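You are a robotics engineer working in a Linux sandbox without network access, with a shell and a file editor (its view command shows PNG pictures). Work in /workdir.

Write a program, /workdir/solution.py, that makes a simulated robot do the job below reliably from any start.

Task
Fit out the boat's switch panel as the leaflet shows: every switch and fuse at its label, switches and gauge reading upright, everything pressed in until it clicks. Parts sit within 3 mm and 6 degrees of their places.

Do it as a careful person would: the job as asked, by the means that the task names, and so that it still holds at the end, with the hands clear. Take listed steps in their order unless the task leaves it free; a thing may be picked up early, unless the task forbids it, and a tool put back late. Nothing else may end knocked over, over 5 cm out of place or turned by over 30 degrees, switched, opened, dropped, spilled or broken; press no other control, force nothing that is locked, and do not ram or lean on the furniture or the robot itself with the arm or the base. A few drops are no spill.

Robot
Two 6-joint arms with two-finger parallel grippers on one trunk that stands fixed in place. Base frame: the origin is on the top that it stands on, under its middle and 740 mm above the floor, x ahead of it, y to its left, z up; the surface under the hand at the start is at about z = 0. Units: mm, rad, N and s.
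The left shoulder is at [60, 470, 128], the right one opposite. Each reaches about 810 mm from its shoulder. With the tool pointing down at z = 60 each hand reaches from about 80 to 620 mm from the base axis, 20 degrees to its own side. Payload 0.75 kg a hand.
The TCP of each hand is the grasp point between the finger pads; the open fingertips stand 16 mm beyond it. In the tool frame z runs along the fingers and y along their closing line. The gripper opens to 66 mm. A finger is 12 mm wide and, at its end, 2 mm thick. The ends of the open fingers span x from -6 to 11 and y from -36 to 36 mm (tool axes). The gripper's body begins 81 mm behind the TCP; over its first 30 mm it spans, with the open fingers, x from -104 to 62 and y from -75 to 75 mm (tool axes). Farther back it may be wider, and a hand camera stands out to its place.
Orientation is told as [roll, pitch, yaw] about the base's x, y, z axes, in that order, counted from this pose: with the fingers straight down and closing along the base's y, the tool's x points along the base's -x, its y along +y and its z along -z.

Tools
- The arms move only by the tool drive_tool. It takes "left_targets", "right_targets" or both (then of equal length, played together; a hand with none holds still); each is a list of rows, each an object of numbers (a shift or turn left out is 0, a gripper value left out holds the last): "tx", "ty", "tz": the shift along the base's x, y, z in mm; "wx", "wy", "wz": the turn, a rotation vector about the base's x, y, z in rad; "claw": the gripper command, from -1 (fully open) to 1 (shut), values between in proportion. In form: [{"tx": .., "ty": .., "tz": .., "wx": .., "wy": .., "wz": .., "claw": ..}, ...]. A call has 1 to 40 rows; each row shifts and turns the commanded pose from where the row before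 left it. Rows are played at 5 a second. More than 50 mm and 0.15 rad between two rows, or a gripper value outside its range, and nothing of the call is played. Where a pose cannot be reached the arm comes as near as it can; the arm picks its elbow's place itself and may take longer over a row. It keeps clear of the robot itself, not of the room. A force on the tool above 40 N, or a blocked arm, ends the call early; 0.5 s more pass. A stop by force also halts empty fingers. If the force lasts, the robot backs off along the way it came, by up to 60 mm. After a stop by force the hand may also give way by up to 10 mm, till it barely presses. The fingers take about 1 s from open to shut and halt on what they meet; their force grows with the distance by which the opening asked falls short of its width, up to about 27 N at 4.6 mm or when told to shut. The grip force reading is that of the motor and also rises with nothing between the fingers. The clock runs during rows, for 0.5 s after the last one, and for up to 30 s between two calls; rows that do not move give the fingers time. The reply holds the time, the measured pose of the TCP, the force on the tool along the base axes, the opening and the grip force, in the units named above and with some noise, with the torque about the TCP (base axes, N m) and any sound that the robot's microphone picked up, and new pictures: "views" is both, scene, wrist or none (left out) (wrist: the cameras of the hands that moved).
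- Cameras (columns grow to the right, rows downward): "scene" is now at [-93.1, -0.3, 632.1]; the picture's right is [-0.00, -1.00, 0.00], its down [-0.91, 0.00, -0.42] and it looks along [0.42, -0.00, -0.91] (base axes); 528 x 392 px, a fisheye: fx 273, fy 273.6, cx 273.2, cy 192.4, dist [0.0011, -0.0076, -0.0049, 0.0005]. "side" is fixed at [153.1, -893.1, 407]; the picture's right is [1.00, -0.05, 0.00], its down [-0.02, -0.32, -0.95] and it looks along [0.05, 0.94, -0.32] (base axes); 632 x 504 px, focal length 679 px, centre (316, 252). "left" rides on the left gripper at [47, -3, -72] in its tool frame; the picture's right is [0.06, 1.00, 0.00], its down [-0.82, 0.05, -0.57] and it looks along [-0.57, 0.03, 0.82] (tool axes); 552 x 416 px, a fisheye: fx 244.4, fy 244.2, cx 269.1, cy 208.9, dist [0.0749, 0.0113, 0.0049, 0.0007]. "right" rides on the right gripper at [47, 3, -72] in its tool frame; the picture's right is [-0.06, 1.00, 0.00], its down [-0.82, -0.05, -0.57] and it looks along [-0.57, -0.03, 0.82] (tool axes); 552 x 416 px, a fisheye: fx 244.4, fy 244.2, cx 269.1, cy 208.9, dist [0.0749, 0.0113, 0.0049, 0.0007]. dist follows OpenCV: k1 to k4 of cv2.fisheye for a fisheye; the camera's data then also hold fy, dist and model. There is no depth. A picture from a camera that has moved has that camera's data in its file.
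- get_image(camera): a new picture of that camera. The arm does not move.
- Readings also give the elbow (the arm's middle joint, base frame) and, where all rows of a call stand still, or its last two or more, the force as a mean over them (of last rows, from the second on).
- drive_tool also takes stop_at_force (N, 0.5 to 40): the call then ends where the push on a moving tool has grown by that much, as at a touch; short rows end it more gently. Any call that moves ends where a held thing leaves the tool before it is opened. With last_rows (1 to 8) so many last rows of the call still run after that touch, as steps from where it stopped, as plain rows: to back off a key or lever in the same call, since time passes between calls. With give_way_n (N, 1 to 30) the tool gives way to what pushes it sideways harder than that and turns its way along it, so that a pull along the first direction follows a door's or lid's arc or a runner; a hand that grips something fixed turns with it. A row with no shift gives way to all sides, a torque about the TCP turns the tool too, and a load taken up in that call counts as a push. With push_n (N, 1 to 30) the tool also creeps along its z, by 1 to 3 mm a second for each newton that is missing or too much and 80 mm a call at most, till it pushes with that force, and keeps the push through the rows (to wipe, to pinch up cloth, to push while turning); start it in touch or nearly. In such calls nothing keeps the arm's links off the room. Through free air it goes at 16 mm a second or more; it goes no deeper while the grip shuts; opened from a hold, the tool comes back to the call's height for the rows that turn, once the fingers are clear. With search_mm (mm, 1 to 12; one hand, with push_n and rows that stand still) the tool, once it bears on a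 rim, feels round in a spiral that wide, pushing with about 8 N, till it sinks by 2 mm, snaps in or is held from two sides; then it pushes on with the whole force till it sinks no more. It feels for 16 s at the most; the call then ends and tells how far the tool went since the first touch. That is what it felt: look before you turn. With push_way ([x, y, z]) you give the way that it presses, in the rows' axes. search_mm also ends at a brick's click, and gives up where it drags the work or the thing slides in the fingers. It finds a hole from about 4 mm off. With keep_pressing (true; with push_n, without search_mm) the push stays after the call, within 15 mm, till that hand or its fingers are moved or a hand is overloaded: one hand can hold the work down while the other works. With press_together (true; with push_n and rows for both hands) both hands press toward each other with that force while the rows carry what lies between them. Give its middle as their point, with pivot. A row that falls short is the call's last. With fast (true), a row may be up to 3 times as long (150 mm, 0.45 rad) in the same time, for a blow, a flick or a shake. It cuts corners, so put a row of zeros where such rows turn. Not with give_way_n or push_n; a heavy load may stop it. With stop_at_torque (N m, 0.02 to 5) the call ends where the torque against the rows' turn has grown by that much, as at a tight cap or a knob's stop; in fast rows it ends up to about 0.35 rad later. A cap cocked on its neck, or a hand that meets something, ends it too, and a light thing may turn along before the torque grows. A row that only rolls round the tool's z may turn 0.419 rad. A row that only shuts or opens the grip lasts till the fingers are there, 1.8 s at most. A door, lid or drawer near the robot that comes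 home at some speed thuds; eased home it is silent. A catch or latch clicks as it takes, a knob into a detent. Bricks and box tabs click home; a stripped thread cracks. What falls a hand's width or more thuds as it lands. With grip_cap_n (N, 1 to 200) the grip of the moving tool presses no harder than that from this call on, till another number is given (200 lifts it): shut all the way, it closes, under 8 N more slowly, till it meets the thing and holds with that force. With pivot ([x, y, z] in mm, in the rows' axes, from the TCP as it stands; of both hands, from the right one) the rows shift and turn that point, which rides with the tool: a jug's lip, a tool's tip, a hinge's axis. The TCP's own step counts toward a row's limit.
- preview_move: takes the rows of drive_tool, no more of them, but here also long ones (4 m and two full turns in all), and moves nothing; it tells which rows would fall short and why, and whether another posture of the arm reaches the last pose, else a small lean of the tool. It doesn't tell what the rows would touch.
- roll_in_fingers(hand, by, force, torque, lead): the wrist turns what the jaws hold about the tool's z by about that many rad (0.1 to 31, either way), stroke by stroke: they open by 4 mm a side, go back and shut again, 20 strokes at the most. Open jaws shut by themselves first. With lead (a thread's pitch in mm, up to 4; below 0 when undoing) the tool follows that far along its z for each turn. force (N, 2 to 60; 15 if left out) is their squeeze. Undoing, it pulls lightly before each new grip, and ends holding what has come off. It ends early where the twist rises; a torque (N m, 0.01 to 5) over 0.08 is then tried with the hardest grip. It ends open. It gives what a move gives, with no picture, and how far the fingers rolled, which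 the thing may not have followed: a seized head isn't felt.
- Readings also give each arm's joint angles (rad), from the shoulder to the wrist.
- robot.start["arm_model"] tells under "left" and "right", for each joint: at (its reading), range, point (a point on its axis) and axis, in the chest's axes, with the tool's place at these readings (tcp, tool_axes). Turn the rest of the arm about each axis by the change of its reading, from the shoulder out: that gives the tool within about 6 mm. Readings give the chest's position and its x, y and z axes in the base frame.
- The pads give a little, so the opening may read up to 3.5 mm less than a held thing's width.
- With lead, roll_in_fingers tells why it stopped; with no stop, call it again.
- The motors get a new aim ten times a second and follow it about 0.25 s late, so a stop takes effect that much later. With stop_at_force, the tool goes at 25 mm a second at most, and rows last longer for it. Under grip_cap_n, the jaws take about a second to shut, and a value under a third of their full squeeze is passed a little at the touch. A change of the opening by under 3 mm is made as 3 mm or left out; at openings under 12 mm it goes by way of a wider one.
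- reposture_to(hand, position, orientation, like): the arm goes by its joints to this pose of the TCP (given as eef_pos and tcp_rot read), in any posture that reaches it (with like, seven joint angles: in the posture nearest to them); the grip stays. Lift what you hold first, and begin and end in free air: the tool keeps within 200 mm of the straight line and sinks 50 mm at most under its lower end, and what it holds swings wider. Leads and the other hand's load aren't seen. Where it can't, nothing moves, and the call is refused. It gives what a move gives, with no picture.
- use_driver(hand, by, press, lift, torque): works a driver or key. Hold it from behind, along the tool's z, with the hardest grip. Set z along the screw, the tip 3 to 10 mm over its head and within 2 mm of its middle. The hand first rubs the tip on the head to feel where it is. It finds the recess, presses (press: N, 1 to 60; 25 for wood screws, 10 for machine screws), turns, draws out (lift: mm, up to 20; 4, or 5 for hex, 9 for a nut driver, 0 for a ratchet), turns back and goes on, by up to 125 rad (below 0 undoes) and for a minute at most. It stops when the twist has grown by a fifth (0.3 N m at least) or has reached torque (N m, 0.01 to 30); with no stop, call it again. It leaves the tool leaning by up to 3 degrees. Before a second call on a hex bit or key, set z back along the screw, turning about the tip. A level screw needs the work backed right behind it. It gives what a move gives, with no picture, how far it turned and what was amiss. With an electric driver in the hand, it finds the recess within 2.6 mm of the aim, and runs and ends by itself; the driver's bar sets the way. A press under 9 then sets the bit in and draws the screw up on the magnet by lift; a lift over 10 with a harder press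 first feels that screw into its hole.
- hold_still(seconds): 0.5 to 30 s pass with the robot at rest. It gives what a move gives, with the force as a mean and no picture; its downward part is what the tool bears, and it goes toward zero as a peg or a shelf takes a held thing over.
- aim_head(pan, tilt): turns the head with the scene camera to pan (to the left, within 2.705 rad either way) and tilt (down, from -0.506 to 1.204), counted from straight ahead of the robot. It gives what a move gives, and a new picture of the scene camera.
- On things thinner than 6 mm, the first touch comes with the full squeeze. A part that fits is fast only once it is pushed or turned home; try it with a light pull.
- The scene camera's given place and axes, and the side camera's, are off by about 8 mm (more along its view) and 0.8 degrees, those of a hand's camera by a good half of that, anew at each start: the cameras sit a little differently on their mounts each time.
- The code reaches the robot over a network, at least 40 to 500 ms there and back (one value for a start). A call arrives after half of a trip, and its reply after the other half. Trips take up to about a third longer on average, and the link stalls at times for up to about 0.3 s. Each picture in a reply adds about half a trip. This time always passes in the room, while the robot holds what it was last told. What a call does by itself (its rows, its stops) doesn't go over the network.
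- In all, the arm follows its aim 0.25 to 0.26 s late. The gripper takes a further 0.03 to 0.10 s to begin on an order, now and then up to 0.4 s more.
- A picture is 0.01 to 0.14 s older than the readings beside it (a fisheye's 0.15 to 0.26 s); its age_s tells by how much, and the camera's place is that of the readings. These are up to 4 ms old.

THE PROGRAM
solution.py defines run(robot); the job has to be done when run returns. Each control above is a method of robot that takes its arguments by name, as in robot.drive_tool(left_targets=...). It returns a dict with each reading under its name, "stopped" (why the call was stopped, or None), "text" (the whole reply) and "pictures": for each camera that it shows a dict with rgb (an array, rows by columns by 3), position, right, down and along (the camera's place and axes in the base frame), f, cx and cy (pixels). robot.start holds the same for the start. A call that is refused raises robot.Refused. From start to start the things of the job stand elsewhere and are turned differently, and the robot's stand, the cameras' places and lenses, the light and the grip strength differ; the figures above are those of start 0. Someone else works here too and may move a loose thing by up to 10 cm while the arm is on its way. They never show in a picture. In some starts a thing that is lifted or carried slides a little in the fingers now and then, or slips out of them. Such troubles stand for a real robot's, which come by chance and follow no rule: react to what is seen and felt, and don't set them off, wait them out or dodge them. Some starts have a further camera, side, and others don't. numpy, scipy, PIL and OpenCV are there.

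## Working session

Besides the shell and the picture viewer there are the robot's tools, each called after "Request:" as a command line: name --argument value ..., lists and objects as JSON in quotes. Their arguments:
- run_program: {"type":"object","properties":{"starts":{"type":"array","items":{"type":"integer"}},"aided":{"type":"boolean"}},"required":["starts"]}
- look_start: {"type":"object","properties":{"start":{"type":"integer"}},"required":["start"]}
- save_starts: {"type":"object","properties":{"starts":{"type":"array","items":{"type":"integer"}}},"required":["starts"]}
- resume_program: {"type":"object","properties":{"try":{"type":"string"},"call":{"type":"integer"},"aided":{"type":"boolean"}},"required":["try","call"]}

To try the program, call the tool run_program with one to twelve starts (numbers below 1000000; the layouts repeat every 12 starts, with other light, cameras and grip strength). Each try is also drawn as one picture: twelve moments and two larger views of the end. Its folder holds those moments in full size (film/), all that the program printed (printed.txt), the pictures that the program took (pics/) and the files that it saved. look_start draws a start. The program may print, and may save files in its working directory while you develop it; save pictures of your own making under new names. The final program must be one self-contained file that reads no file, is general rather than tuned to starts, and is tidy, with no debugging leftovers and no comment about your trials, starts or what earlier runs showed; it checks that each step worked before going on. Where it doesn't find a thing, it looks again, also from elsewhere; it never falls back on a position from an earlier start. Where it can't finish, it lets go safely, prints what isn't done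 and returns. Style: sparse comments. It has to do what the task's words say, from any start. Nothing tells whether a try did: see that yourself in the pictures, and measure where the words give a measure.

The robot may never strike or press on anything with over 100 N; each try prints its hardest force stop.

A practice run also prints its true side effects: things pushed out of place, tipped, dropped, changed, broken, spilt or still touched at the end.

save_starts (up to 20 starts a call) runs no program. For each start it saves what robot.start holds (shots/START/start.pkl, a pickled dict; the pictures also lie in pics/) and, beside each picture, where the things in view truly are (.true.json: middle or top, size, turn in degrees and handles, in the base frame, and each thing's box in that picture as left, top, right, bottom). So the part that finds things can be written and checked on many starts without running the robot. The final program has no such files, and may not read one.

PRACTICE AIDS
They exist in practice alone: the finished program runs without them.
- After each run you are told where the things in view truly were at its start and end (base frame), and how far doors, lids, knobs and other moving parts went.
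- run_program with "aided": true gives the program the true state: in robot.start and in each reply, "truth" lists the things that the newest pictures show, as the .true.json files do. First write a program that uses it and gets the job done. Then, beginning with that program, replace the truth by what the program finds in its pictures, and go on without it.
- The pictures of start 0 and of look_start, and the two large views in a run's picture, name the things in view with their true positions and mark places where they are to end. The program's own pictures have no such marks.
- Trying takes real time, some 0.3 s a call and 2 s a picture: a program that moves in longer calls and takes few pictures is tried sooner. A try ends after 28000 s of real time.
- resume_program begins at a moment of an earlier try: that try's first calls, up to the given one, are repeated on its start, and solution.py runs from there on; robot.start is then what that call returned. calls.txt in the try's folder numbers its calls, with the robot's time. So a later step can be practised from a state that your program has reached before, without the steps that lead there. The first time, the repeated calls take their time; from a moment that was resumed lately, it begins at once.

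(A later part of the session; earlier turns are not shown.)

```bash
cd /workdir && cat src/i_eyes.py src/h_find.py
```

```text
# ---------------------------------------------------------------- keeping track of the room

FOUND = 0.42  # the least rating of a thing that is really there


class Eyes:
    def __init__(self, robot, room, arms):
        self.robot, self.room, self.arms = robot, room, arms
        self.calibration, self.gains, self.last_seen = None, {}, None

    def view(self, arm, picture, with_load=True):
        riders = [arm.fingers()] + ([(arm.part.solids, inverse(arm.mount) @ arm.hold)] if arm.part and with_load else [])
        view = View(self.room, picture, arm.camera, riders, self.gains.get(arm, 1.0))
        self.gains[arm] = view.gain
        return view

    def overview(self, pan=0.0, tilt=1.2):
        """A view from the head, whose place the panel tells better than its mount does."""
        reply = self.robot.aim_head(pan=pan, tilt=tilt)
        picture = Picture(reply["pictures"]["scene"])
        keep("scene", None, None, reply, "scene", self.room)  #D
        if self.room.panel is None:
            return picture
        guess = inverse(picture.pose) @ self.room.panel
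        into = adjoint(inverse(guess))
        start = match_from_above(picture, picture.pose, PANEL, (156, 66), self.room.panel, 36, np.radians(np.arange(-3, 3.1)), 1.5)[1]
        fit = Fit(picture, PANEL, guess, into @ spread(8, 8, 16, 0.012, 0.012, 0.012) @ into.T, self.room.scene(picture.pose)[1:],
                  start=inverse(picture.pose) @ start)
        log("overview", fit.quality)  #D
        return View(self.room, picture, self.room.panel @ inverse(fit.pose) if fit.quality > 0.4 else picture.pose)

    def find_panel(self):
        for pan, tilt in ((0, 1.2), (0, 0.9), (0.6, 1.0), (-0.6, 1.0)):
            score, pose = find_panel(self.overview(pan, tilt))
            log("find panel", score)  #D
            if score > 0.55:
                self.room.panel, self.calibration = pose, Calibration(self.arms, pose)
                return
        raise Trouble("the panel is not to be seen")

    def find_leaflet(self):
        self.room.leaflet = None
        score, pose = find_leaflet(self.overview())
        log("leaflet", score, pose[:2, 3])  #D
        self.room.leaflet = pose if score > 0.35 else None

    def fit_mount(self, arm, picture):
        """The camera's place on the hand, from the fingers that it sees."""
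        guess, into = inverse(MOUNTS[arm.hand]), adjoint(MOUNTS[arm.hand])
        covariance = into @ spread(3.5, 3.5, 6, 0.006, 0.006, 0.006) @ into.T
        fits = [Fit(picture, finger_model(arm.opening), guess, covariance, up=-guess[:3, 2], reaches=(20, 10, 5, 3),
                    start=shift(x, y) @ guess) for x, y in ((0, 0), (6, 0), (-6, 0), (0, 6), (0, -6))]
        arm.mount = inverse(max(fits, key=lambda fit: fit.support).pose)

    def fit_panel(self, arm, picture):
        """Refines the calibration. Returns the panel's pose as it is seen from here, or None."""
        view, doubt = self.view(arm, picture), self.calibration.doubt(arm)
        guess, covariance, reaches = self.room.panel, 4 * doubt + spread(0.5, 0.5, 0.5, 0.003, 0.003, 0.003), (6, 3)
        if np.trace(doubt[:3, :3]) > 9:
            guess = match_from_above(picture, arm.camera, PANEL, (156, 66), guess, 40, np.radians(np.arange(-9, 9.1, 1.5)), 2.0, view.riders)[1]
            covariance, reaches = spread(8, 8, 8, 0.05, 0.05, 0.03), (14, 8, 4, 3)
        fit = Fit(picture, PANEL, inverse(arm.camera) @ guess, covariance, view.scene()[1:], ground=TABLE, reaches=reaches)
        log("panel q %.2f sup %d" % (fit.quality, fit.support), vector_of(inverse(self.room.panel) @ arm.camera @ fit.pose) * DEG)  #D
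        keep("panel", arm, arm.part, arm.reply, arm.hand, self.room)  #D
        if fit.quality < 0.55 or fit.support < 70:
            return None
        self.calibration.add(arm, fit)
        before, self.room.panel = self.room.panel, self.calibration.panel
        for part in self.room.parts:
            if part.seated:
                part.pose = self.room.panel @ inverse(before) @ part.pose
        return arm.camera @ fit.pose

    def place(self, thing, pose):
        """Notes a thing's new pose; the stand and the fuses in it move as one."""
        stand = self.room.stand
        group = [stand] + [part for part in self.room.loose() if isinstance(part, Fuse) and self.room.slotted(part.pose)]
        if thing in group and thing.pose is not None and pose is not None and (thing is stand or self.room.slotted(pose)):
            pose = pose @ turn(z=PI * (pose[:3, 0] @ thing.pose[:3, 0] < 0))
            move = pose @ inverse(thing.pose) if thing is stand else shift(*(pose - thing.pose)[:2, 3])
            for each in group:
                each.pose = move @ each.pose
        thing.pose = pose

    def search(self, view, things, toppled=True):
        """Looks for things all over a view; the best match claims its place first."""
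        for attempt in range(2):
            found = sorted(((*view.find(thing, toppled), thing) for thing in things), key=lambda each: -each[0])
            if found:  #D
                log("search", *["%s %.2f" % (t.name, q) for q, _, t in found])  #D
            things = []
            for score, pose, thing in found:
                if score > FOUND and view.rate(thing, pose) > FOUND:
                    self.place(thing, view.upright(thing, pose)[1] if view.riders else pose)
                elif score > FOUND:
                    things.append(thing)

    def survey(self, pan=0.0, tilt=1.2):
        """Brings the places of the loose things up to date by the head's camera."""
        view, stand = self.overview(pan, tilt), self.room.stand
        score, pose = view.find(stand)
        log("stand", score)  #D
        if score > 0.3 and (stand.pose is None or np.linalg.norm(pose[:3, 3] - stand.pose[:3, 3]) > 8):
            self.place(stand, pose)
        large = [part for part in self.room.parts if not part.seated and not isinstance(part, Fuse)]
        for part in large:
            if part.pose is not None and view.shows(part, part.pose) and view.track(part, part.pose)[0] < FOUND:
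                part.pose = None
        self.search(view, [part for part in large if part.pose is None])

    def refresh(self, view, part, thorough=False):
        """Measures a part anew from close by. Returns whether it was found."""
        score, pose = view.track(part, part.pose)
        if score < 0.55:  # where its colours deceive, its edges may still show it unmoved
            fit = view.fit(part, part.pose)
            score, pose = (0.55, view.camera @ fit.pose) if fit.quality > 0.6 else (score, pose)
        slotted = isinstance(part, Fuse) and self.room.slotted(part.pose)
        if not slotted and (score < 0.55 or thorough and not part.upright):
            score, pose = best_of([(score, pose), view.find(part)])
        if thorough or score < 0.55:  #D
            log("pre" if thorough else "neighbour " + part.name, score, pose is not None and vector_of(inverse(part.pose) @ pose) * DEG)  #D
        found = pose is not None and score > FOUND - 0.12 * (np.linalg.norm(between(part.pose, pose)[:3]) < 6)
        if found:
            clear, turned = view.upright(part, pose)
            self.place(part, turned if clear > 0.3 else pose)
            if thorough and part.marked:  #D
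                log("marks", clear, np.degrees(yaw_of(inverse(pose) @ turned)))  #D
        return found

    def refresh_around(self, view, point, without=None):
        for part in self.room.parts:
            if part is not without and part.pose is not None and not part.seated:
                if np.linalg.norm(apply(part.pose, part.centre) - point) < 95 and view.shows(part, part.pose):
                    self.refresh(view, part)

    def inspect(self, arm, picture, part):
        """Measures a part and its neighbours from close by; forgets its place if it is not there."""
        view, middle = self.view(arm, picture), apply(part.pose, part.centre)
        found = self.refresh(view, part, thorough=True)
        keep("pre", arm, part, arm.reply, arm.hand, self.room)  #D
        if not found:
            part.pose, self.last_seen = None, middle
            part.refuted.append(middle)
            raise Trouble(f"the {part.name} is not where it was")
        part.looks = Looks(view, part, inverse(view.camera) @ part.pose)
        self.refresh_around(view, apply(part.pose, part.centre), part)
        self.search(view, [other for other in self.room.parts if other.pose is None and not isinstance(other, Fuse)])

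    def fit_held(self, arm, picture, just_taken=False):
        """Measures how a part sits in the fingers: as it was taken, slid down, or shifted in some other way."""
        part, view, to_camera = arm.part, self.view(arm, picture, with_load=False), inverse(arm.mount)
        down = -arm.pose[2, :3] * (1, 0, 1)

        def likeness(seen):
            return part.looks.likeness(picture, seen)

        depth = max([0] if just_taken else [0, *np.arange(1, 9, 0.25)],
                    key=lambda s: likeness(to_camera @ shift(*s * down) @ arm.settled) - 0.12 * (s > 0))
        hold = arm.settled = shift(*depth * down) @ arm.settled
        into = adjoint(inverse(hold) @ shift(*PAD))

        def fit(sigmas, reaches, x=0, z=0, pitch=0):
            start = to_camera @ shift(*PAD) @ shift(x, 0, z) @ turn(y=pitch) @ shift(*-PAD) @ hold
            return Fit(picture, part.solids, to_camera @ hold, into @ spread(*sigmas) @ into.T, view.scene(part), view.up,
                       TABLE, reaches, start)

        def merit(each):
            return np.log(each.support + 2) + 2.5 * likeness(each.pose)

        def show(tag, each):  #D
            log("  hold", tag, "q %.2f like %.2f merit %.2f" % (each.quality, likeness(each.pose), merit(each)), np.linalg.solve(into, vector_of(inverse(to_camera @ hold) @ each.pose)) * DEG)  #D
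#D
        best = firm = fit((1, 0.3, 0.4, 0.01, 0.02, 0.015 if part.round else 0.006), (8, 4, 3))
        show("SLID %.1f" % depth if depth else "firm", firm)  #D
        if firm.quality < 0.5 or likeness(firm.pose) < 0.5:
            starts = itertools.product((0, 5, -5), (0, 5), (0, 0.25, -0.25, 0.5, -0.5))
            loose = max((fit((3, 0.5, 3, 0.02, 0.2, 0.03), (12, 6, 3), *start) for start in starts), key=merit)
            best = loose if merit(loose) > merit(firm) + 0.5 else firm
            show("loose" if best is firm else "LOOSE", loose)  #D
        clear, turned = view.upright(part, arm.camera @ best.pose)
        arm.hold = inverse(arm.pose) @ turned if clear > 0.3 else arm.mount @ best.pose
        keep("held", arm, arm.part, arm.reply, arm.hand, self.room)  #D
        if just_taken or best is not firm or np.linalg.norm(between(hold, arm.hold)[3:]) > 1:
            arm.settled, part.looks = arm.hold, Looks(view, part, to_camera @ arm.hold)

    def fit_seated(self, arm, picture, part):
        """Measures a part that should be in its seat. It is fitted when it has clicked and is seen in its place."""
        part.seated = True
        panel = self.fit_panel(arm, picture)
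        view, panel = self.view(arm, picture), self.room.panel if panel is None else panel
        height, tilt, starts = (0.5, 0.01, [0]) if arm.clicked else (2, 0.05, [0, 3, 6])
        into = adjoint(shift(z=-part.depth))
        covariance = into @ spread(0.6, 0.6, height, tilt, tilt, 1e-4 if part.round else 0.04) @ into.T
        seat = min((panel @ seat for seat in part.seats()), key=lambda seat: np.linalg.norm(between(seat, part.pose)[3:]))
        guess = inverse(arm.camera) @ seat
        fit = max((Fit(picture, part.solids, guess, covariance, view.scene(part), view.up, TABLE, start=guess @ shift(z=z))
                   for z in starts), key=lambda each: each.support)
        clear, pose = view.upright(part, arm.camera @ fit.pose)
        offset = vector_of(inverse(seat) @ (pose if clear > 0.3 else arm.camera @ fit.pose))
        there = view.rate(part, pose) > 0.25 or fit.quality > 0.45
        log("  sits q %.2f rate %.2f marks %.2f" % (fit.quality, view.rate(part, pose), clear), offset * DEG)  #D
        part.pose = self.room.panel @ inverse(panel) @ seat @ pose_of(offset) if there else None
        part.seated = arm.clicked and there and np.linalg.norm(offset[:3]) < 3 and np.linalg.norm(offset[3:]) < 0.09
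        keep("sits", arm, part, arm.reply, arm.hand, self.room)  #D
        log("  seated", part.seated, arm.clicked)  #D
        if not there:
            self.last_seen = seat[:3, 3]
            raise Trouble(f"the {part.name} is not in its seat")


# ---------------------------------------------------------------- finding things

def evidence(real, ground, colour):
    """From -1 where a colour is not the one sought to 1 where it is; 0 where the background has that colour."""
    vivid, dark = np.linalg.norm(tint(colour)) > 0.2, max(colour) < 70

    def features(rgb):
        rgb = np.maximum(rgb, 0.75 * min(colour) * dark)
        return tint(rgb) + (0.15 if vivid else 0.6) * np.log(rgb + 30).mean(-1, keepdims=True)

    got, signs = features(real) - features(ground), []
    for sheen in (0, 0.045) if vivid else (0,):
        way = features((np.power(colour, 2.2) + sheen * 255 ** 2.2) ** (1 / 2.2)) - features(ground)
        size = np.linalg.norm(way, axis=-1) + 1e-3
        share = np.clip(np.sum(got * way, -1) / size ** 2, 0, 1.5)
        off = np.linalg.norm(got - share[..., None] * way, axis=-1) / (0.06 + 0.25 * size * np.maximum(share, 0.5))
        match = np.clip((share - 0.15) / 0.55, 0, 1) * np.exp(-off ** 2 / 2)
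        signs.append((2 * match - 1) * np.clip(size / 0.25 - 1 if dark else size / 0.1 - 0.7, 0, 1))
    return np.max(signs, 0)


def best_of(scored):
    return max(scored, key=lambda each: each[0])


def grid(xs, ys):
    return np.stack(np.meshgrid(xs, ys), -1)


class View:
    """A picture, its camera's true pose and what rides with the camera. Colours are balanced by the table's."""

    def __init__(self, room, picture, camera, riders=(), gain=1.0):
        self.room, self.picture, self.camera, self.riders = room, picture, camera, list(riders)
        self.up, self.gain = camera[2, :3], gain
        pixels = grid(*(np.arange(10, size - 10, 10) for size in picture.size))
        rays = picture.rays(pixels).reshape(-1, 3)
        x, y, _ = self.meet(rays, 0).T
        bare = (render(self.scene(), rays, self.up, TABLE)[2] < 0) & picture.shows(pixels).ravel()
        bare &= (rays @ self.up < -0.3) & (np.abs(x - 200) < 250) & (np.abs(y) < 400)
        if bare.sum() > 80:
            colours = picture.rgb[pixels[..., 1], pixels[..., 0]].reshape(-1, 3)[bare].astype(float)
            low, high = np.percentile(colours.sum(1), (45, 85))
            self.gain = TABLE / np.median(colours[(colours.sum(1) >= low) & (colours.sum(1) <= high)], 0)
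        picture.image = (picture.rgb * self.gain).astype(np.float32)

    def scene(self, without=None):
        return self.room.scene(self.camera, without) + self.riders

    def meet(self, rays, height):
        rays = rays @ self.camera[:3, :3].T
        return self.camera[:3, 3] + rays * ((height - self.camera[2, 3]) / np.minimum(rays[..., 2:], -1e-3))

    def pixel(self, point):
        return self.picture.project(apply(inverse(self.camera), point))

    def candidates(self, thing):
        """Rays toward the likeliest blots of the thing's colour."""
        points = np.dstack([grid(np.arange(-100, 560, 2.0), np.arange(-460, 460, 2.0)), np.full((460, 330), 20.0)])
        pixels = self.pixel(points)
        shown = self.picture.shows(pixels)
        seen = apply(inverse(self.camera), points[shown])
        depth, ground, owner = render(self.scene(thing), unit(seen), self.up, TABLE)
        free = (owner <= 0) | (depth > np.linalg.norm(seen, axis=1))
        blots = np.zeros(shown.shape, np.float32)
        blots[shown] = free * np.maximum(0, evidence(self.picture.sample(pixels)[shown], ground, thing.colour))
        width = np.sqrt(thing.size[0] * thing.size[1]) / 6
        blots = cv2.GaussianBlur(blots, (0, 0), width) - cv2.GaussianBlur(blots, (0, 0), 2.5 * width)
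        peaks = np.argwhere((blots == cv2.dilate(blots, np.ones((9, 9)))) & (blots > max(0.04, 0.2 * blots.max())))
        return [unit(apply(inverse(self.camera), points[i, j])) for i, j in sorted(peaks, key=lambda p: -blots[tuple(p)])]

    def guesses(self, thing, ray, rests):
        """The best pose along a ray for each way of resting, with its rough score."""
        for rest, floor in itertools.product(rests, (0, 14, PLATE_Z)):
            slotted = isinstance(thing, Fuse) and rest is thing.rests[0]
            height = floor - 7 * slotted + apply(rest, thing.centre)[2]
            middle = self.meet(ray, height)
            if self.room.floor(middle, thing) != floor or slotted and floor != 14:
                continue
            patch, best = Patch(self, thing, middle), (-np.inf,)
            yaws = np.arange(0, 2 * PI, PI / 10) if abs(rest[2, 2]) < 0.9 else [0] if thing.round else np.arange(0, PI, PI / 16)
            for yaw in [yaw_of(self.room.stand.pose) + PI / 2] if slotted else yaws:
                pose = flat(*middle[:2], yaw, floor - 7 * slotted) @ rest
                score, towards = patch.slide(pose)
                if score > best[0]:
                    best = score, shift(*self.meet(towards, height) - middle) @ pose
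            yield best

    def fit(self, thing, pose, doubt=3.0):
        """Fits the edges of a resting thing."""
        middle = apply(pose, thing.centre)
        spin = 1e-4 if thing.round and abs(pose[2, 2]) > 0.99 else 0.1
        height, rock = (3, 0.15) if middle[2] > PLATE_Z + 2 and not thing.seated else (0.4, 0.005 + 0.04 * (abs(pose[2, 2]) < 0.99))
        into = adjoint(inverse(pose) @ shift(*middle))
        covariance = into @ spread(doubt, doubt, height, rock, rock, spin) @ into.T
        distance = np.linalg.norm(middle - self.camera[:3, 3])
        reach = int(np.clip(2.2 * doubt * self.picture.focal[0] / distance, 3, 14))
        return Fit(self.picture, thing.solids, inverse(self.camera) @ pose, covariance, self.scene(thing), self.up, TABLE,
                   (reach, reach // 4 + 2, 3))

    def refine(self, thing, pose):
        """How well a thing explains the picture once its edges are fitted, and its pose."""
        fit = self.fit(thing, pose)
        pose, by_edges = self.camera @ fit.pose, 0.6 if np.linalg.norm(fit.pose[:3, 3]) < 300 else 0.25
        return self.rate(thing, pose) * (1 - by_edges * max(0, 1 - fit.quality / 0.5)), pose

    def rate(self, thing, pose):
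        return Patch(self, thing, apply(pose, thing.centre)).rate(pose)

    def shows(self, thing, pose):
        patch = Patch(self, thing, apply(pose, thing.centre))
        kinds, depth = patch.masks(pose)
        return np.sum((kinds < 3) & patch.shown & (depth < patch.depth + 0.5)) > 0.6 * np.sum(kinds < 3)

    def track(self, thing, pose):
        """Finds a thing again near a pose."""
        middle = apply(pose, thing.centre)
        patch, rough = Patch(self, thing, middle), []
        for yaw in [0] if thing.round and abs(pose[2, 2]) > 0.99 else (0, 0.12, -0.12, 0.25, -0.25):
            turned = flat(*middle[:2], yaw) @ shift(*-middle[:2]) @ pose
            score, towards = patch.slide(turned)
            rough.append((score - 20 * abs(yaw), shift(*self.meet(towards, middle[2]) - middle) @ turned))
        return self.refine(thing, best_of(rough)[1])

    def find(self, thing, toppled=True):
        """Finds a thing anywhere in the picture; upright is the likelier way to rest."""
        best, rays = (0.0, None), self.candidates(thing)
        for rests, odds in ((thing.rests[:1], 1), (thing.rests[1:] * toppled, 0.8)):
            if best[0] < 0.62:
                guesses = itertools.islice(filter(None, (list(self.guesses(thing, ray, rests)) for ray in rays)), 5)
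                rough = [(self.rate(thing, pose), pose) for _, pose in itertools.chain(*guesses)
                         if self.riders or all(np.linalg.norm(apply(pose, thing.centre) - at) > 15 for at in thing.refuted)]
                fine = [self.refine(thing, pose) for score, pose in sorted(rough, key=lambda each: -each[0])[:3] if score > 0.1]
                best = best_of([best] + [(odds * score, pose) for score, pose in fine])
        return best

    def upright(self, part, pose):
        """The pose turned about the part's axis as the marks on its top say, and how clear they are."""
        top = pose @ shift(z=part.size[2])
        if not part.marked or unit(self.camera[:3, 3] - top[:3, 3]) @ top[:3, 2] < 0.4:
            return 0.0, pose
        if part.round:
            args = self.picture, self.camera, dial_model(), (11.6, 11.6)
            score, seen = match_from_above(*args, top, 2.0, np.radians(np.arange(0, 360, 4)), 0.4)
            score, seen = match_from_above(*args, seen, 0.8, np.radians(np.arange(-4, 4.1, 0.5)), 0.2)
            return score, pose @ turn(z=yaw_of(inverse(top) @ seen))
        face = np.log(plan_view(self.picture, self.camera, top, (5, 14), 1.0)[0].clip(0) + 30)
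        plain = np.median(face[[6, 7, 8, -7, -8, -9]], (0, 1))
        low, high = (np.percentile(np.linalg.norm(end - plain, axis=-1).mean(0), 20) for end in (face[:3], face[-3:]))
        return abs(high - low) / (high + low + 0.1), pose @ turn(z=PI * (low > high))


class Patch:
    """The part of a picture around a thing, as evidence for its own colour and for its dark body."""

    def __init__(self, view, thing, middle):
        self.view, self.thing = view, thing
        distance = np.linalg.norm(middle - view.camera[:3, 3])
        self.step = thing.radius / 15 * view.picture.focal[0] / distance
        pixels = view.pixel(middle) + self.step * grid(*[np.arange(-27, 28)] * 2)
        self.rays, self.shown = view.picture.rays(pixels), view.picture.shows(pixels)
        depth, ground, _ = render(view.scene(thing), self.rays.reshape(-1, 3), view.up, TABLE)
        self.depth, real = depth.reshape(self.shown.shape), view.picture.sample(pixels)
        free = self.shown & (self.depth > distance - thing.radius)
        ground = ground.reshape(real.shape)
        if free.any():
            gains = np.median((ground / (np.abs(real) + 1))[free], 0)
            real = real * np.clip(gains / gains.mean(), 0.93, 1.07) * np.clip(gains.mean(), 0.85, 1.6)
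        self.signs = [(free * evidence(real, ground, colour)).astype(np.float32) for colour in (thing.colour, DARK)]
        self.kinds = np.array([0 if tuple(solid.colours[0]) == thing.colour else 1 if solid.colours[0].max() < 70 else 2
                               for solid in thing.solids] + [3])

    def masks(self, pose):
        seen = inverse(self.view.camera) @ pose
        depth, colour, owner = render([([solid], seen) for solid in self.thing.solids], self.rays.reshape(-1, 3), self.view.up, TABLE)
        kinds = self.kinds[owner]
        kinds[(kinds == 0) & (min(self.thing.colour) > 200) & (colour.min(1) < 170)] = 2  # white in the shade tells nothing
        return kinds.reshape(self.shown.shape), depth.reshape(self.shown.shape)

    def slide(self, pose):
        kinds = self.masks(pose)[0][9:-9, 9:-9]
        sums = sum(cv2.matchTemplate(sign, (kinds == k).astype(np.float32), cv2.TM_CCORR) for k, sign in enumerate(self.signs))
        _, score, _, (x, y) = cv2.minMaxLoc(sums)
        return score, self.rays[y + 18, x + 18]

    def rate(self, pose):
        """About 1 where the thing's colours fill its outline and do not spill over it."""
        kinds, depth = self.masks(pose)
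        visible = self.shown & (depth < self.depth + 0.5)
        away = cv2.distanceTransform((kinds == 3).astype(np.uint8), cv2.DIST_L2, 3) - 1 / self.step
        score = area = 0
        for k, weight in enumerate((1, 0.5 * (1 in self.kinds))):
            score += weight * self.signs[k][visible & (kinds == k)].sum()
            area += weight * max(np.sum(visible & (kinds == k)), 0.4 * np.sum(kinds == k))
        return (score - np.maximum(self.signs[0], 0)[(away > 1) & (away < 6)].sum()) / max(area, 1)


class Looks:
    """A part's marks and shading, pixel by pixel, to know it by in later pictures. Poses are in the camera's frame."""

    def __init__(self, view, part, pose):
        rays = view.picture.rays(view.picture.project(apply(pose, part.centre)) + grid(*[np.arange(-75, 76)] * 2))
        depth, _, owner = render([(part.solids, pose), *view.riders], rays.reshape(-1, 3), view.up, TABLE)
        self.mask = cv2.erode(np.float32(owner == 0).reshape(rays.shape[:2]), np.ones((4, 4)))
        self.points = apply(inverse(pose), rays * np.minimum(depth, 300).reshape(*rays.shape[:2], 1))
        self.first = self.marks(view.picture, pose)

    def marks(self, picture, pose):
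        grey = self.mask * np.log(picture.sample(picture.project(apply(pose, self.points))).clip(0).mean(2) + 30)
        fine, coarse = (cv2.GaussianBlur(grey, (0, 0), s) / (cv2.GaussianBlur(self.mask, (0, 0), s) + 1e-6) for s in (1, 4))
        return unit((np.tanh((fine - coarse) / 0.08) * self.mask).ravel())

    def likeness(self, picture, pose):
        return self.marks(picture, pose) @ self.first


def find_leaflet(view):
    """The leaning board's pose, by the pattern of its pictures."""
    template = cv2.GaussianBlur(top_view(PRINT, (230, 170), 5.0).mean(2), (0, 0), 1.5)[::3, ::3].ravel()
    points = apply(LEANING, np.c_[grid(np.arange(-230, 231, 15), np.arange(-19, 322, 15)).reshape(-1, 2), 0 * template])
    grey = cv2.GaussianBlur(np.log(view.picture.image.mean(2) + 30), (0, 0), 3)

    def best(places):
        scores = []
        for chunk in np.array_split(np.array(places), 1 + len(places) // 500):
            x, y, yaw = chunk.T[..., None]
            pixels = view.pixel(np.stack([x + np.cos(yaw) * points[:, 0] - np.sin(yaw) * points[:, 1],
                                          y + np.sin(yaw) * points[:, 0] + np.cos(yaw) * points[:, 1], 0 * x + points[:, 2]], -1))
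            shown = view.picture.shows(pixels)
            values = cv2.remap(grey, *np.moveaxis(pixels, -1, 0).astype(np.float32), cv2.INTER_LINEAR)
            shown &= values > np.log(100)
            count = shown.sum(1, keepdims=True) + 1e-6
            a, b = (shown * (v - np.sum(v * shown, 1, keepdims=True) / count) for v in (values, template))
            scores.append(np.sum(a * b, 1) / np.sqrt(np.sum(a * a + 1e-3, 1) * np.sum(b * b, 1) + 1e-6) * np.sqrt(shown.mean(1)))
        return np.concatenate(scores).max(), places[np.concatenate(scores).argmax()]

    facing = yaw_of(view.room.panel)
    places = [(*apply(view.room.panel, (x, y, 0))[:2], facing + yaw)
              for x in range(-300, 301, 20) for y in range(80, 461, 20) for yaw in np.arange(-0.6, 0.61, 0.15)]
    score, place = best(places)
    score, place = best([np.add(place, d) for d in itertools.product(range(-15, 16, 5), range(-15, 16, 5), np.arange(-0.1, 0.11, 0.025))])
    return score, flat(*place)
```

```bash
cd /workdir && cat src/f_parts.py src/g_plan.py
```

```text
# ---------------------------------------------------------------- the parts and the room around them

PAD = np.array([3.5, 0, 13])  # where the fingers grip, in the tool's frame
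Grip = namedtuple("Grip", "pose width angle slant by_head")


class Thing:
    """Something loose. Its frame lies under its middle, z up and y toward the top of its writing."""

    round = marked = seated = False
    tilts = (turn(),)  # in which it can rest

    def __init__(self, name, colour, solids):
        self.name, self.colour, self.solids, self.pose = name, colour, solids, None
        self.corners = np.vstack([solid.corners for solid in solids])
        self.size = np.ptp(self.corners, axis=0)
        self.centre = np.array([0, 0, self.size[2] / 2])
        self.radius = np.linalg.norm(self.corners - self.centre, axis=1).max()
        self.refuted = []  # places where a close look did not find it
        self.rests = [shift(*-apply(tilt, self.centre)[:2], -apply(tilt, self.corners)[:, 2].min()) @ tilt for tilt in self.tilts]

    @property
    def upright(self):
        return self.pose[2, 2] > 0.9

    def block(self):
        return self.pose @ shift(*self.centre), self.size / 2, self.size[0] / 2 * self.round


class Part(Thing):
    head = body = ()  # widths across y and x, and the height that the fingertips go to
    depth = 0.0  # above its seat where it starts to enter
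    lean = 0.0  # on entering
    span = 0.0  # between the fingertips that press on its top

    def __init__(self, name, colour, solids, seat):
        super().__init__(name, colour, solids)
        self.seat, self.grips, self.looks = shift(*seat), [], None
        self.plan, self.failures = None, []  # the last plan for it, and those that went wrong
        for (*widths, tip), way, most in ((self.head, 1, 12), (self.body, -1, 18)):
            for k, slant in itertools.product(range(0, 24, 1 if self.round else 6), np.arange(-most, most + 1) / 10):
                pad = shift(z=tip + way * (5.3 * abs(np.sin(slant)) + 3 * np.cos(slant))) @ turn(y=PI * (way < 0) - slant)
                self.grips.append(Grip(turn(z=k * PI / 12) @ pad @ DOWN @ shift(*-PAD), widths[k % 12 > 0], k * PI / 12,
                                       slant, way > 0))

    def seats(self):
        """The poses on the panel that count as its place."""
        return [self.seat @ turn(z=k * PI / 12) for k in range(24 if self.round and not self.marked else 1)]


class Switch(Part):
    head, body = (39, 22.2, 26.5), (35.6, 20, 14)
    depth, span, marked = 21.5, 13, True
    tilts = turn(), turn(y=1.48), turn(x=1.38), turn(y=PI)


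class Fuse(Part):
    head, body, depth = (5.2, 19.2, 12), (5.2, 19.2, 15), 7.0
    tilts = turn(), turn(x=PI / 2)

    def seats(self):
        return [self.seat, self.seat @ turn(z=PI)]


class Gauge(Part):
    head, body = (35.5, 35.5, 27), (28.1, 28.1, 15)
    depth, lean, span, round, marked = 24.0, 0.1, 26, True, True
    tilts = turn(), turn(y=1.41), turn(y=PI)


class Outlet(Part):
    head, body = (35.9, 35.9, 32), (28.3, 28.3, 15)
    depth, lean, span, round = 30.0, 0.1, 26, True
    tilts = turn(), turn(y=1.445), turn(y=PI)


class Cap(Part):
    head, body = (13.3, 13.3, 13), (19.3, 19.3, 6)
    depth, lean, round = 7.8, 0.1, True
    tilts = turn(), turn(y=0.97), turn(y=2.17), turn(y=PI)


def leaflet_steps():
    """The parts with their seats on the panel, step by step."""
    return [[Switch(f"{name} switch", rgb, switch_model(rgb), (x, 10, -20))
             for (name, rgb), x in zip(SWITCHES.items(), COLUMNS)],
            [Fuse(f"{name} fuse", rgb, fuse_model(rgb), (x, -32, 1)) for (name, rgb), x in zip(FUSES.items(), COLUMNS)],
            [Gauge("gauge", DIAL, gauge_model(), (107, 29, -24))],
            [Outlet("outlet", (55, 55, 56), outlet_model(), (107, -29, -30))],
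            [Cap("dust cap", RUBBER, cap_model(RUBBER), (107, -29, 0.8))]]


def hand_points(opening):
    """Points on the gripper's skin, in the tool's frame."""
    points = []
    for t, side in itertools.product((0, 0.05, 0.1, 0.16, 0.23, 0.3, 0.4, 0.5, 0.65, 0.8, 1), (1, -1)):
        xs, z = np.linspace(-1.6 - 27 * t, 9.1 + 16 * t, 5), 16 - 72 * t
        points += [(x, side * (opening / 2 + 1.5 + 35 * t), z) for x in xs]
        points += [(x, side * (opening / 2 + 7 * t), z) for x in xs[::4]]
    for xs, ys, zs in (((-36, 36, 4), (-79, 79, 9), (-78, -112)), ((40, 66, 2), (-16, 16, 3), (-66, -95)),
                       ((-108, -50, 4), (-30, 30, 3), (-81, -160)), ((-35, 35, 2), (-35, 35, 2), (-160, -230))):
        points += itertools.product(np.linspace(*xs), np.linspace(*ys), zs)
    return np.array(points)


def corner_distance(a, b):
    return np.hypot(np.maximum(a, 0), np.maximum(b, 0)) + np.minimum(np.maximum(a, b), 0)


class Room:
    """Where everything is, as far as it has been seen."""

    def __init__(self, shoulders):
        self.steps, self.shoulders = leaflet_steps(), np.array(shoulders)
        self.parts = [part for step in self.steps for part in step]
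        self.stand = Thing("fuse stand", WOOD, [box(180, 50, 0, 14, WOOD)])
        self.panel = self.leaflet = None

    def loose(self, without=None):
        return [thing for thing in (self.stand, *self.parts) if thing.pose is not None and thing is not without]

    def floor(self, point, without=None):
        """The height of what a thing would lie on there; infinite where the robot stands."""
        if np.hypot(*point[:2]) < 50 or np.linalg.norm(self.shoulders[:, :2] - point[:2], axis=1).min() < 115:
            return np.inf
        tops = [(self.panel, (146, 60), PLATE_Z)] + [(self.stand.pose, (90, 25), 14)] * (self.stand in self.loose(without))
        return max([z for pose, half, z in tops if np.all(np.abs(apply(inverse(pose), point)[:2]) < half)], default=0)

    def slotted(self, pose):
        """Whether a fuse in this pose stands in the stand."""
        return pose[2, 2] > 0.9 and abs(pose[2, 3] - 7) < 4

    def blocks(self, without=None):
        """Obstacles as pose, half size and corner radius."""
        blocks = [(shift(z=-50), (2000, 2000, 50), 0), (np.eye(4), (52, 52, 100), 52), (turn(y=-0.26), (40, 40, 700), 40),
                  (self.panel @ shift(z=-24), (148.5, 60, 24), 0), (self.panel @ shift(z=-45), (160, 64, 3), 0),
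                  (self.panel @ shift(-29, -32, 5), (98, 6.6, 5), 0)]
        blocks += [(shift(x, y), (r, r, z), r) for x, y, _ in self.shoulders for r, z in ((86, 210), (110, 22))]
        if self.leaflet is not None:
            blocks.append((self.leaflet @ LEANING @ shift(0, 148, -60), (220, 160, 70), 0))
        return blocks + [thing.block() for thing in self.loose(without)]

    def gaps(self, poses, points, without=None, limit=16):
        """For each pose and obstacle, how near the points come to it."""
        poses, blocks = np.asarray(poses), self.blocks(without)
        cloud = points @ poses[:, :3, :3].transpose(0, 2, 1) + poses[:, None, :3, 3]
        low, high, gaps = cloud.min(0), cloud.max(0), np.full((len(poses), len(blocks)), float(limit))
        for k, (pose, half, corner) in enumerate(blocks):
            extent = np.abs(pose[:3, :3]) @ half + limit
            near = np.all((low < pose[:3, 3] + extent) & (high > pose[:3, 3] - extent), 1)
            if near.any():
                out = np.abs((cloud[:, near] - pose[:3, 3]) @ pose[:3, :3]) - half + (corner, corner, 0)
                side = corner_distance(out[..., 0], out[..., 1]) - corner
                gaps[:, k] = np.minimum(corner_distance(side, out[..., 2]).min(1), limit)
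        return gaps

    def scene(self, camera, without=None):
        """What a camera should see, the panel first."""
        known = [(PANEL, self.panel), (LEAFLET, self.leaflet), (POLE, turn())]
        known += [(ARM_FOOT, shift(x, y)) for x, y, _ in self.shoulders]
        known += [(thing.solids, thing.pose) for thing in self.loose(without)]
        return [(solids, inverse(camera) @ pose) for solids, pose in known if pose is not None]


# ---------------------------------------------------------------- choosing grips and ways

Plan = namedtuple("Plan", "arm grip opening goal to_seat")


def raised(pose, height):
    return shift(z=max(0, height - pose[2, 3])) @ pose


def sweep(arm, start, goal):
    """Poses from start to goal with the joints turning evenly, never below the straight line."""
    first, last = arm.links.joints(start), arm.links.joints(goal)
    n = 2 + int(max(np.linalg.norm(goal[:3, 3] - start[:3, 3]) / 26, np.abs(last - first).max() / 0.1))
    return [raised(arm.links.tool(first + (last - first) * s), start[2, 3] + (goal[2, 3] - start[2, 3]) * s)
            for s in np.linspace(0, 1, n + 1)[1:]]


def route(room, arm, goal, opening):
    """A way up, across and down that clears everything, as low as may be; None if there is none."""
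    start, points = arm.pose, hand_points(max(opening, arm.opening))
    if arm.part:
        points = np.vstack([points, apply(arm.hold, arm.part.corners[::3])])
    for detour, height in itertools.product((False, True), (0, 70, 85, 100, 115, 130, 150, 180, 220)):
        stops = [raised(start, height), *[arm.home] * detour, raised(goal, height)]
        across = [stops[0]] + [pose for a, b in zip(stops, stops[1:]) for pose in sweep(arm, a, b)]
        short = np.linalg.norm(goal[:2, 3] - start[:2, 3]) < 12 and np.abs(between(start, goal)[3:]).max() < 0.2
        gaps = room.gaps(across, points, arm.part, 60).min(0)
        clear = gaps.min() > 3 if short else gaps.min() > 14 and gaps[0] > 50
        if clear and min(map(arm.links.slack, across[1:])) > min(0, arm.links.slack(start) - 0.01):
            way = line(start, across[0], 15) + across + across[-1:] + line(across[-1], goal, 15)
            if arm.allows(way):
                return way
    return None


def strain(arm, pose):
    """How ill a pose suits an arm, which also has to come at it from above."""
    cost = 0
    for each in (pose, shift(z=65) @ pose):
        q, slack = arm.links.joints(each), arm.links.slack(each)
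        if slack < 0.07:
            return np.inf
        cost += 1.5 * max(0, 0.85 - q[2] + arm.links.crank) + 2 * max(0, 0.3 - slack)
    return cost


def crowding(room, part, poses, opening):
    """How tight it is around the fingers in each pose."""
    points = hand_points(opening)
    gaps = np.minimum(room.gaps(poses, points, part), room.gaps(shift(z=30) @ poses, points, part))
    return np.where(gaps.min(1) < 1.2, np.inf, 2.5 * np.exp(-np.maximum(gaps, 0) / 2).sum(1))


def ratings(room, arms, part, pose, grips, spare):
    """For each arm and grip, the cost of holding a part that lies in a pose."""
    tools = pose @ np.array([grip.pose for grip in grips])
    widths, costs = np.array([grip.width for grip in grips]), np.full(len(grips), np.inf)
    steep = (tools[:, 2, 2] < -np.cos(0.98)) & (np.abs(tools[:, 2, 1]) < 0.3)
    for width in set(widths[steep]):
        chosen = steep & (widths == width)
        costs[chosen] = crowding(room, part, tools[chosen], width + spare) + 8 * np.abs(tools[chosen, 2, 1])
    return np.array([[cost + strain(arm, tool) if cost < np.inf else cost for cost, tool in zip(costs, tools)] for arm in arms])


def free_spots(room, part):
    """Clear places on the table, the best first."""
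    spots = np.array([shift(x, y, 20) for x in range(60, 441, 20) for y in range(-300, 301, 20)])
    gaps = room.gaps(spots, np.zeros((1, 3)), part, 90)[:, 1:].min(1)
    side = np.sign(apply(room.panel, part.seat[:3, 3])[1] + 1e-9)
    reach = np.linalg.norm(spots[:, :2, 3] - (60, 470 * side), axis=1)
    costs = -gaps + 0.25 * np.abs(reach - 360) + 0.05 * np.linalg.norm(spots[:, :2, 3] - part.pose[:2, 3], axis=1)
    chosen = []
    for k in np.argsort(costs):
        if gaps[k] > 45 and all(np.linalg.norm(spots[k, :2, 3] - other) > 70 for other in chosen):
            chosen.append(spots[k, :2, 3])
    return chosen[:5]


def goals_for(room, part):
    """Sets of poses to take a part to: its seat, failing that the table, where it can be taken anew."""
    if isinstance(part, Fuse) or part.upright:
        yield [room.panel @ seat for seat in part.seats()], True
    if not isinstance(part, Fuse):
        for rests, (x, y) in itertools.product([part.rests[:1], part.rests[1:-1]][:2 - part.upright], free_spots(room, part)):
            yield [flat(x, y, yaw_of(room.panel) + k * PI / 6) @ rest for k in range(12) for rest in rests], False


def onward(room, arms, part, goal):
    """What a goal costs by the turn to it and, if the part is to lie there, by standing it up afterwards."""
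    if goal[2, 2] > 0.9:
        return 0.4 * np.linalg.norm(between(part.pose, goal)[3:]) * (not part.round)
    grips = [grip for grip in part.grips if grip.by_head and 0.55 < abs(grip.slant) < 0.85]
    return 2 * ratings(room, arms, part, goal, grips, 14).min()


def shunning(part, arm, grip):
    """A grip costs more the more often it has gone wrong."""
    alike = [plan.arm is arm and np.trace(plan.grip.pose[:3, :3].T @ grip.pose[:3, :3]) > 2.94 for plan in part.failures]
    return max(0, sum(alike) - 1)


def plan_for(room, arms, part):
    """The cheapest way to take a part on toward its seat."""
    spares = (14, 8, 5)
    taking = np.array([ratings(room, arms, part, part.pose, part.grips, spare) + 0.08 * (14 - spare) for spare in spares])
    usable = np.flatnonzero(np.isfinite(taking).any((0, 1)))
    for goals, to_seat in goals_for(room, part):
        limit = 0.95 if isinstance(part, Fuse) else 0.55
        picked = [k for k in usable if not to_seat or part.grips[k].by_head and abs(part.grips[k].slant) < limit]
        if not picked:
            continue
        grips = [part.grips[k] for k in picked]
        costs = np.array([ratings(room, arms, part, goal, grips, 8) + onward(room, arms, part, goal) for goal in goals])
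        costs += taking.min(0)[:, picked] + [1.2 * abs(grip.slant) + (grip.width != part.head[0]) for grip in grips]
        costs += [[shunning(part, arm, grip) for grip in grips] for arm in arms]
        refused = set()
        for g, a, k in zip(*np.unravel_index(np.argsort(costs, None), costs.shape)):
            arm, grip = arms[a], grips[k]
            if costs[g, a, k] == np.inf or len(refused) > 40:
                break
            for key, tool in (((a, k), part.pose @ grip.pose), ((a, k, g), goals[g] @ grip.pose)):
                if key in refused or not arm.reaches(tool):
                    refused.add(key)
                    break
            else:
                return Plan(arm, grip, grip.width + spares[taking[:, a, picked[k]].argmin()], goals[g], to_seat)
    return None


def touch_for(room, arms, part):
    """An arm, the point of its fingertips and its pose, to press on the top of a part."""
    grips = [grip for grip in part.grips if grip.by_head and abs(grip.slant) < 0.55 and grip.width == part.head[0]]
    costs = ratings(room, arms, part, part.pose, grips, 0) + [3 * abs(grip.slant) for grip in grips]
    for a, k in zip(*np.unravel_index(np.argsort(costs, None)[:30], costs.shape)):
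        tip = np.array([3.8 + np.clip(53 * grips[k].slant, -5.3, 5.3), 0, 16])
        touch = part.pose @ shift(z=part.size[2]) @ frame(grips[k].pose[:3, :3]) @ shift(*-tip)
        if costs[a, k] < np.inf and arms[a].reaches(touch, 40):
            return arms[a], tip, touch
    raise Trouble(f"the {part.name} cannot be pressed")


def viewpoints(room, arms, point, height=105):
    """Arms and tool poses that show a point to the hand's camera, the easiest first, each from another side."""
    choices = []
    for arm, yaw, pitch in itertools.product(arms, np.arange(0, 2 * PI, PI / 6), (0, -0.25, 0.25)):
        pose = flat(*point[:2], yaw, point[2] + height) @ shift(-15 - 200 * pitch) @ turn(y=-pitch) @ DOWN
        if room.gaps([pose], hand_points(66)).min() > 15:
            roll = abs(arm.links.joints(pose)[5] - arm.angles[5])
            choices.append((strain(arm, shift(z=-45) @ pose) + 2 * abs(pitch) + 0.1 * roll, yaw, arm, pose))
    used = []
    for cost, yaw, arm, pose in sorted(choices, key=lambda each: each[0]):
        if cost < np.inf and all(abs(wrap(yaw - other)) > 1.2 for other in used) and arm.reaches(pose, 10):
            used.append(yaw)
            yield arm, pose
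```

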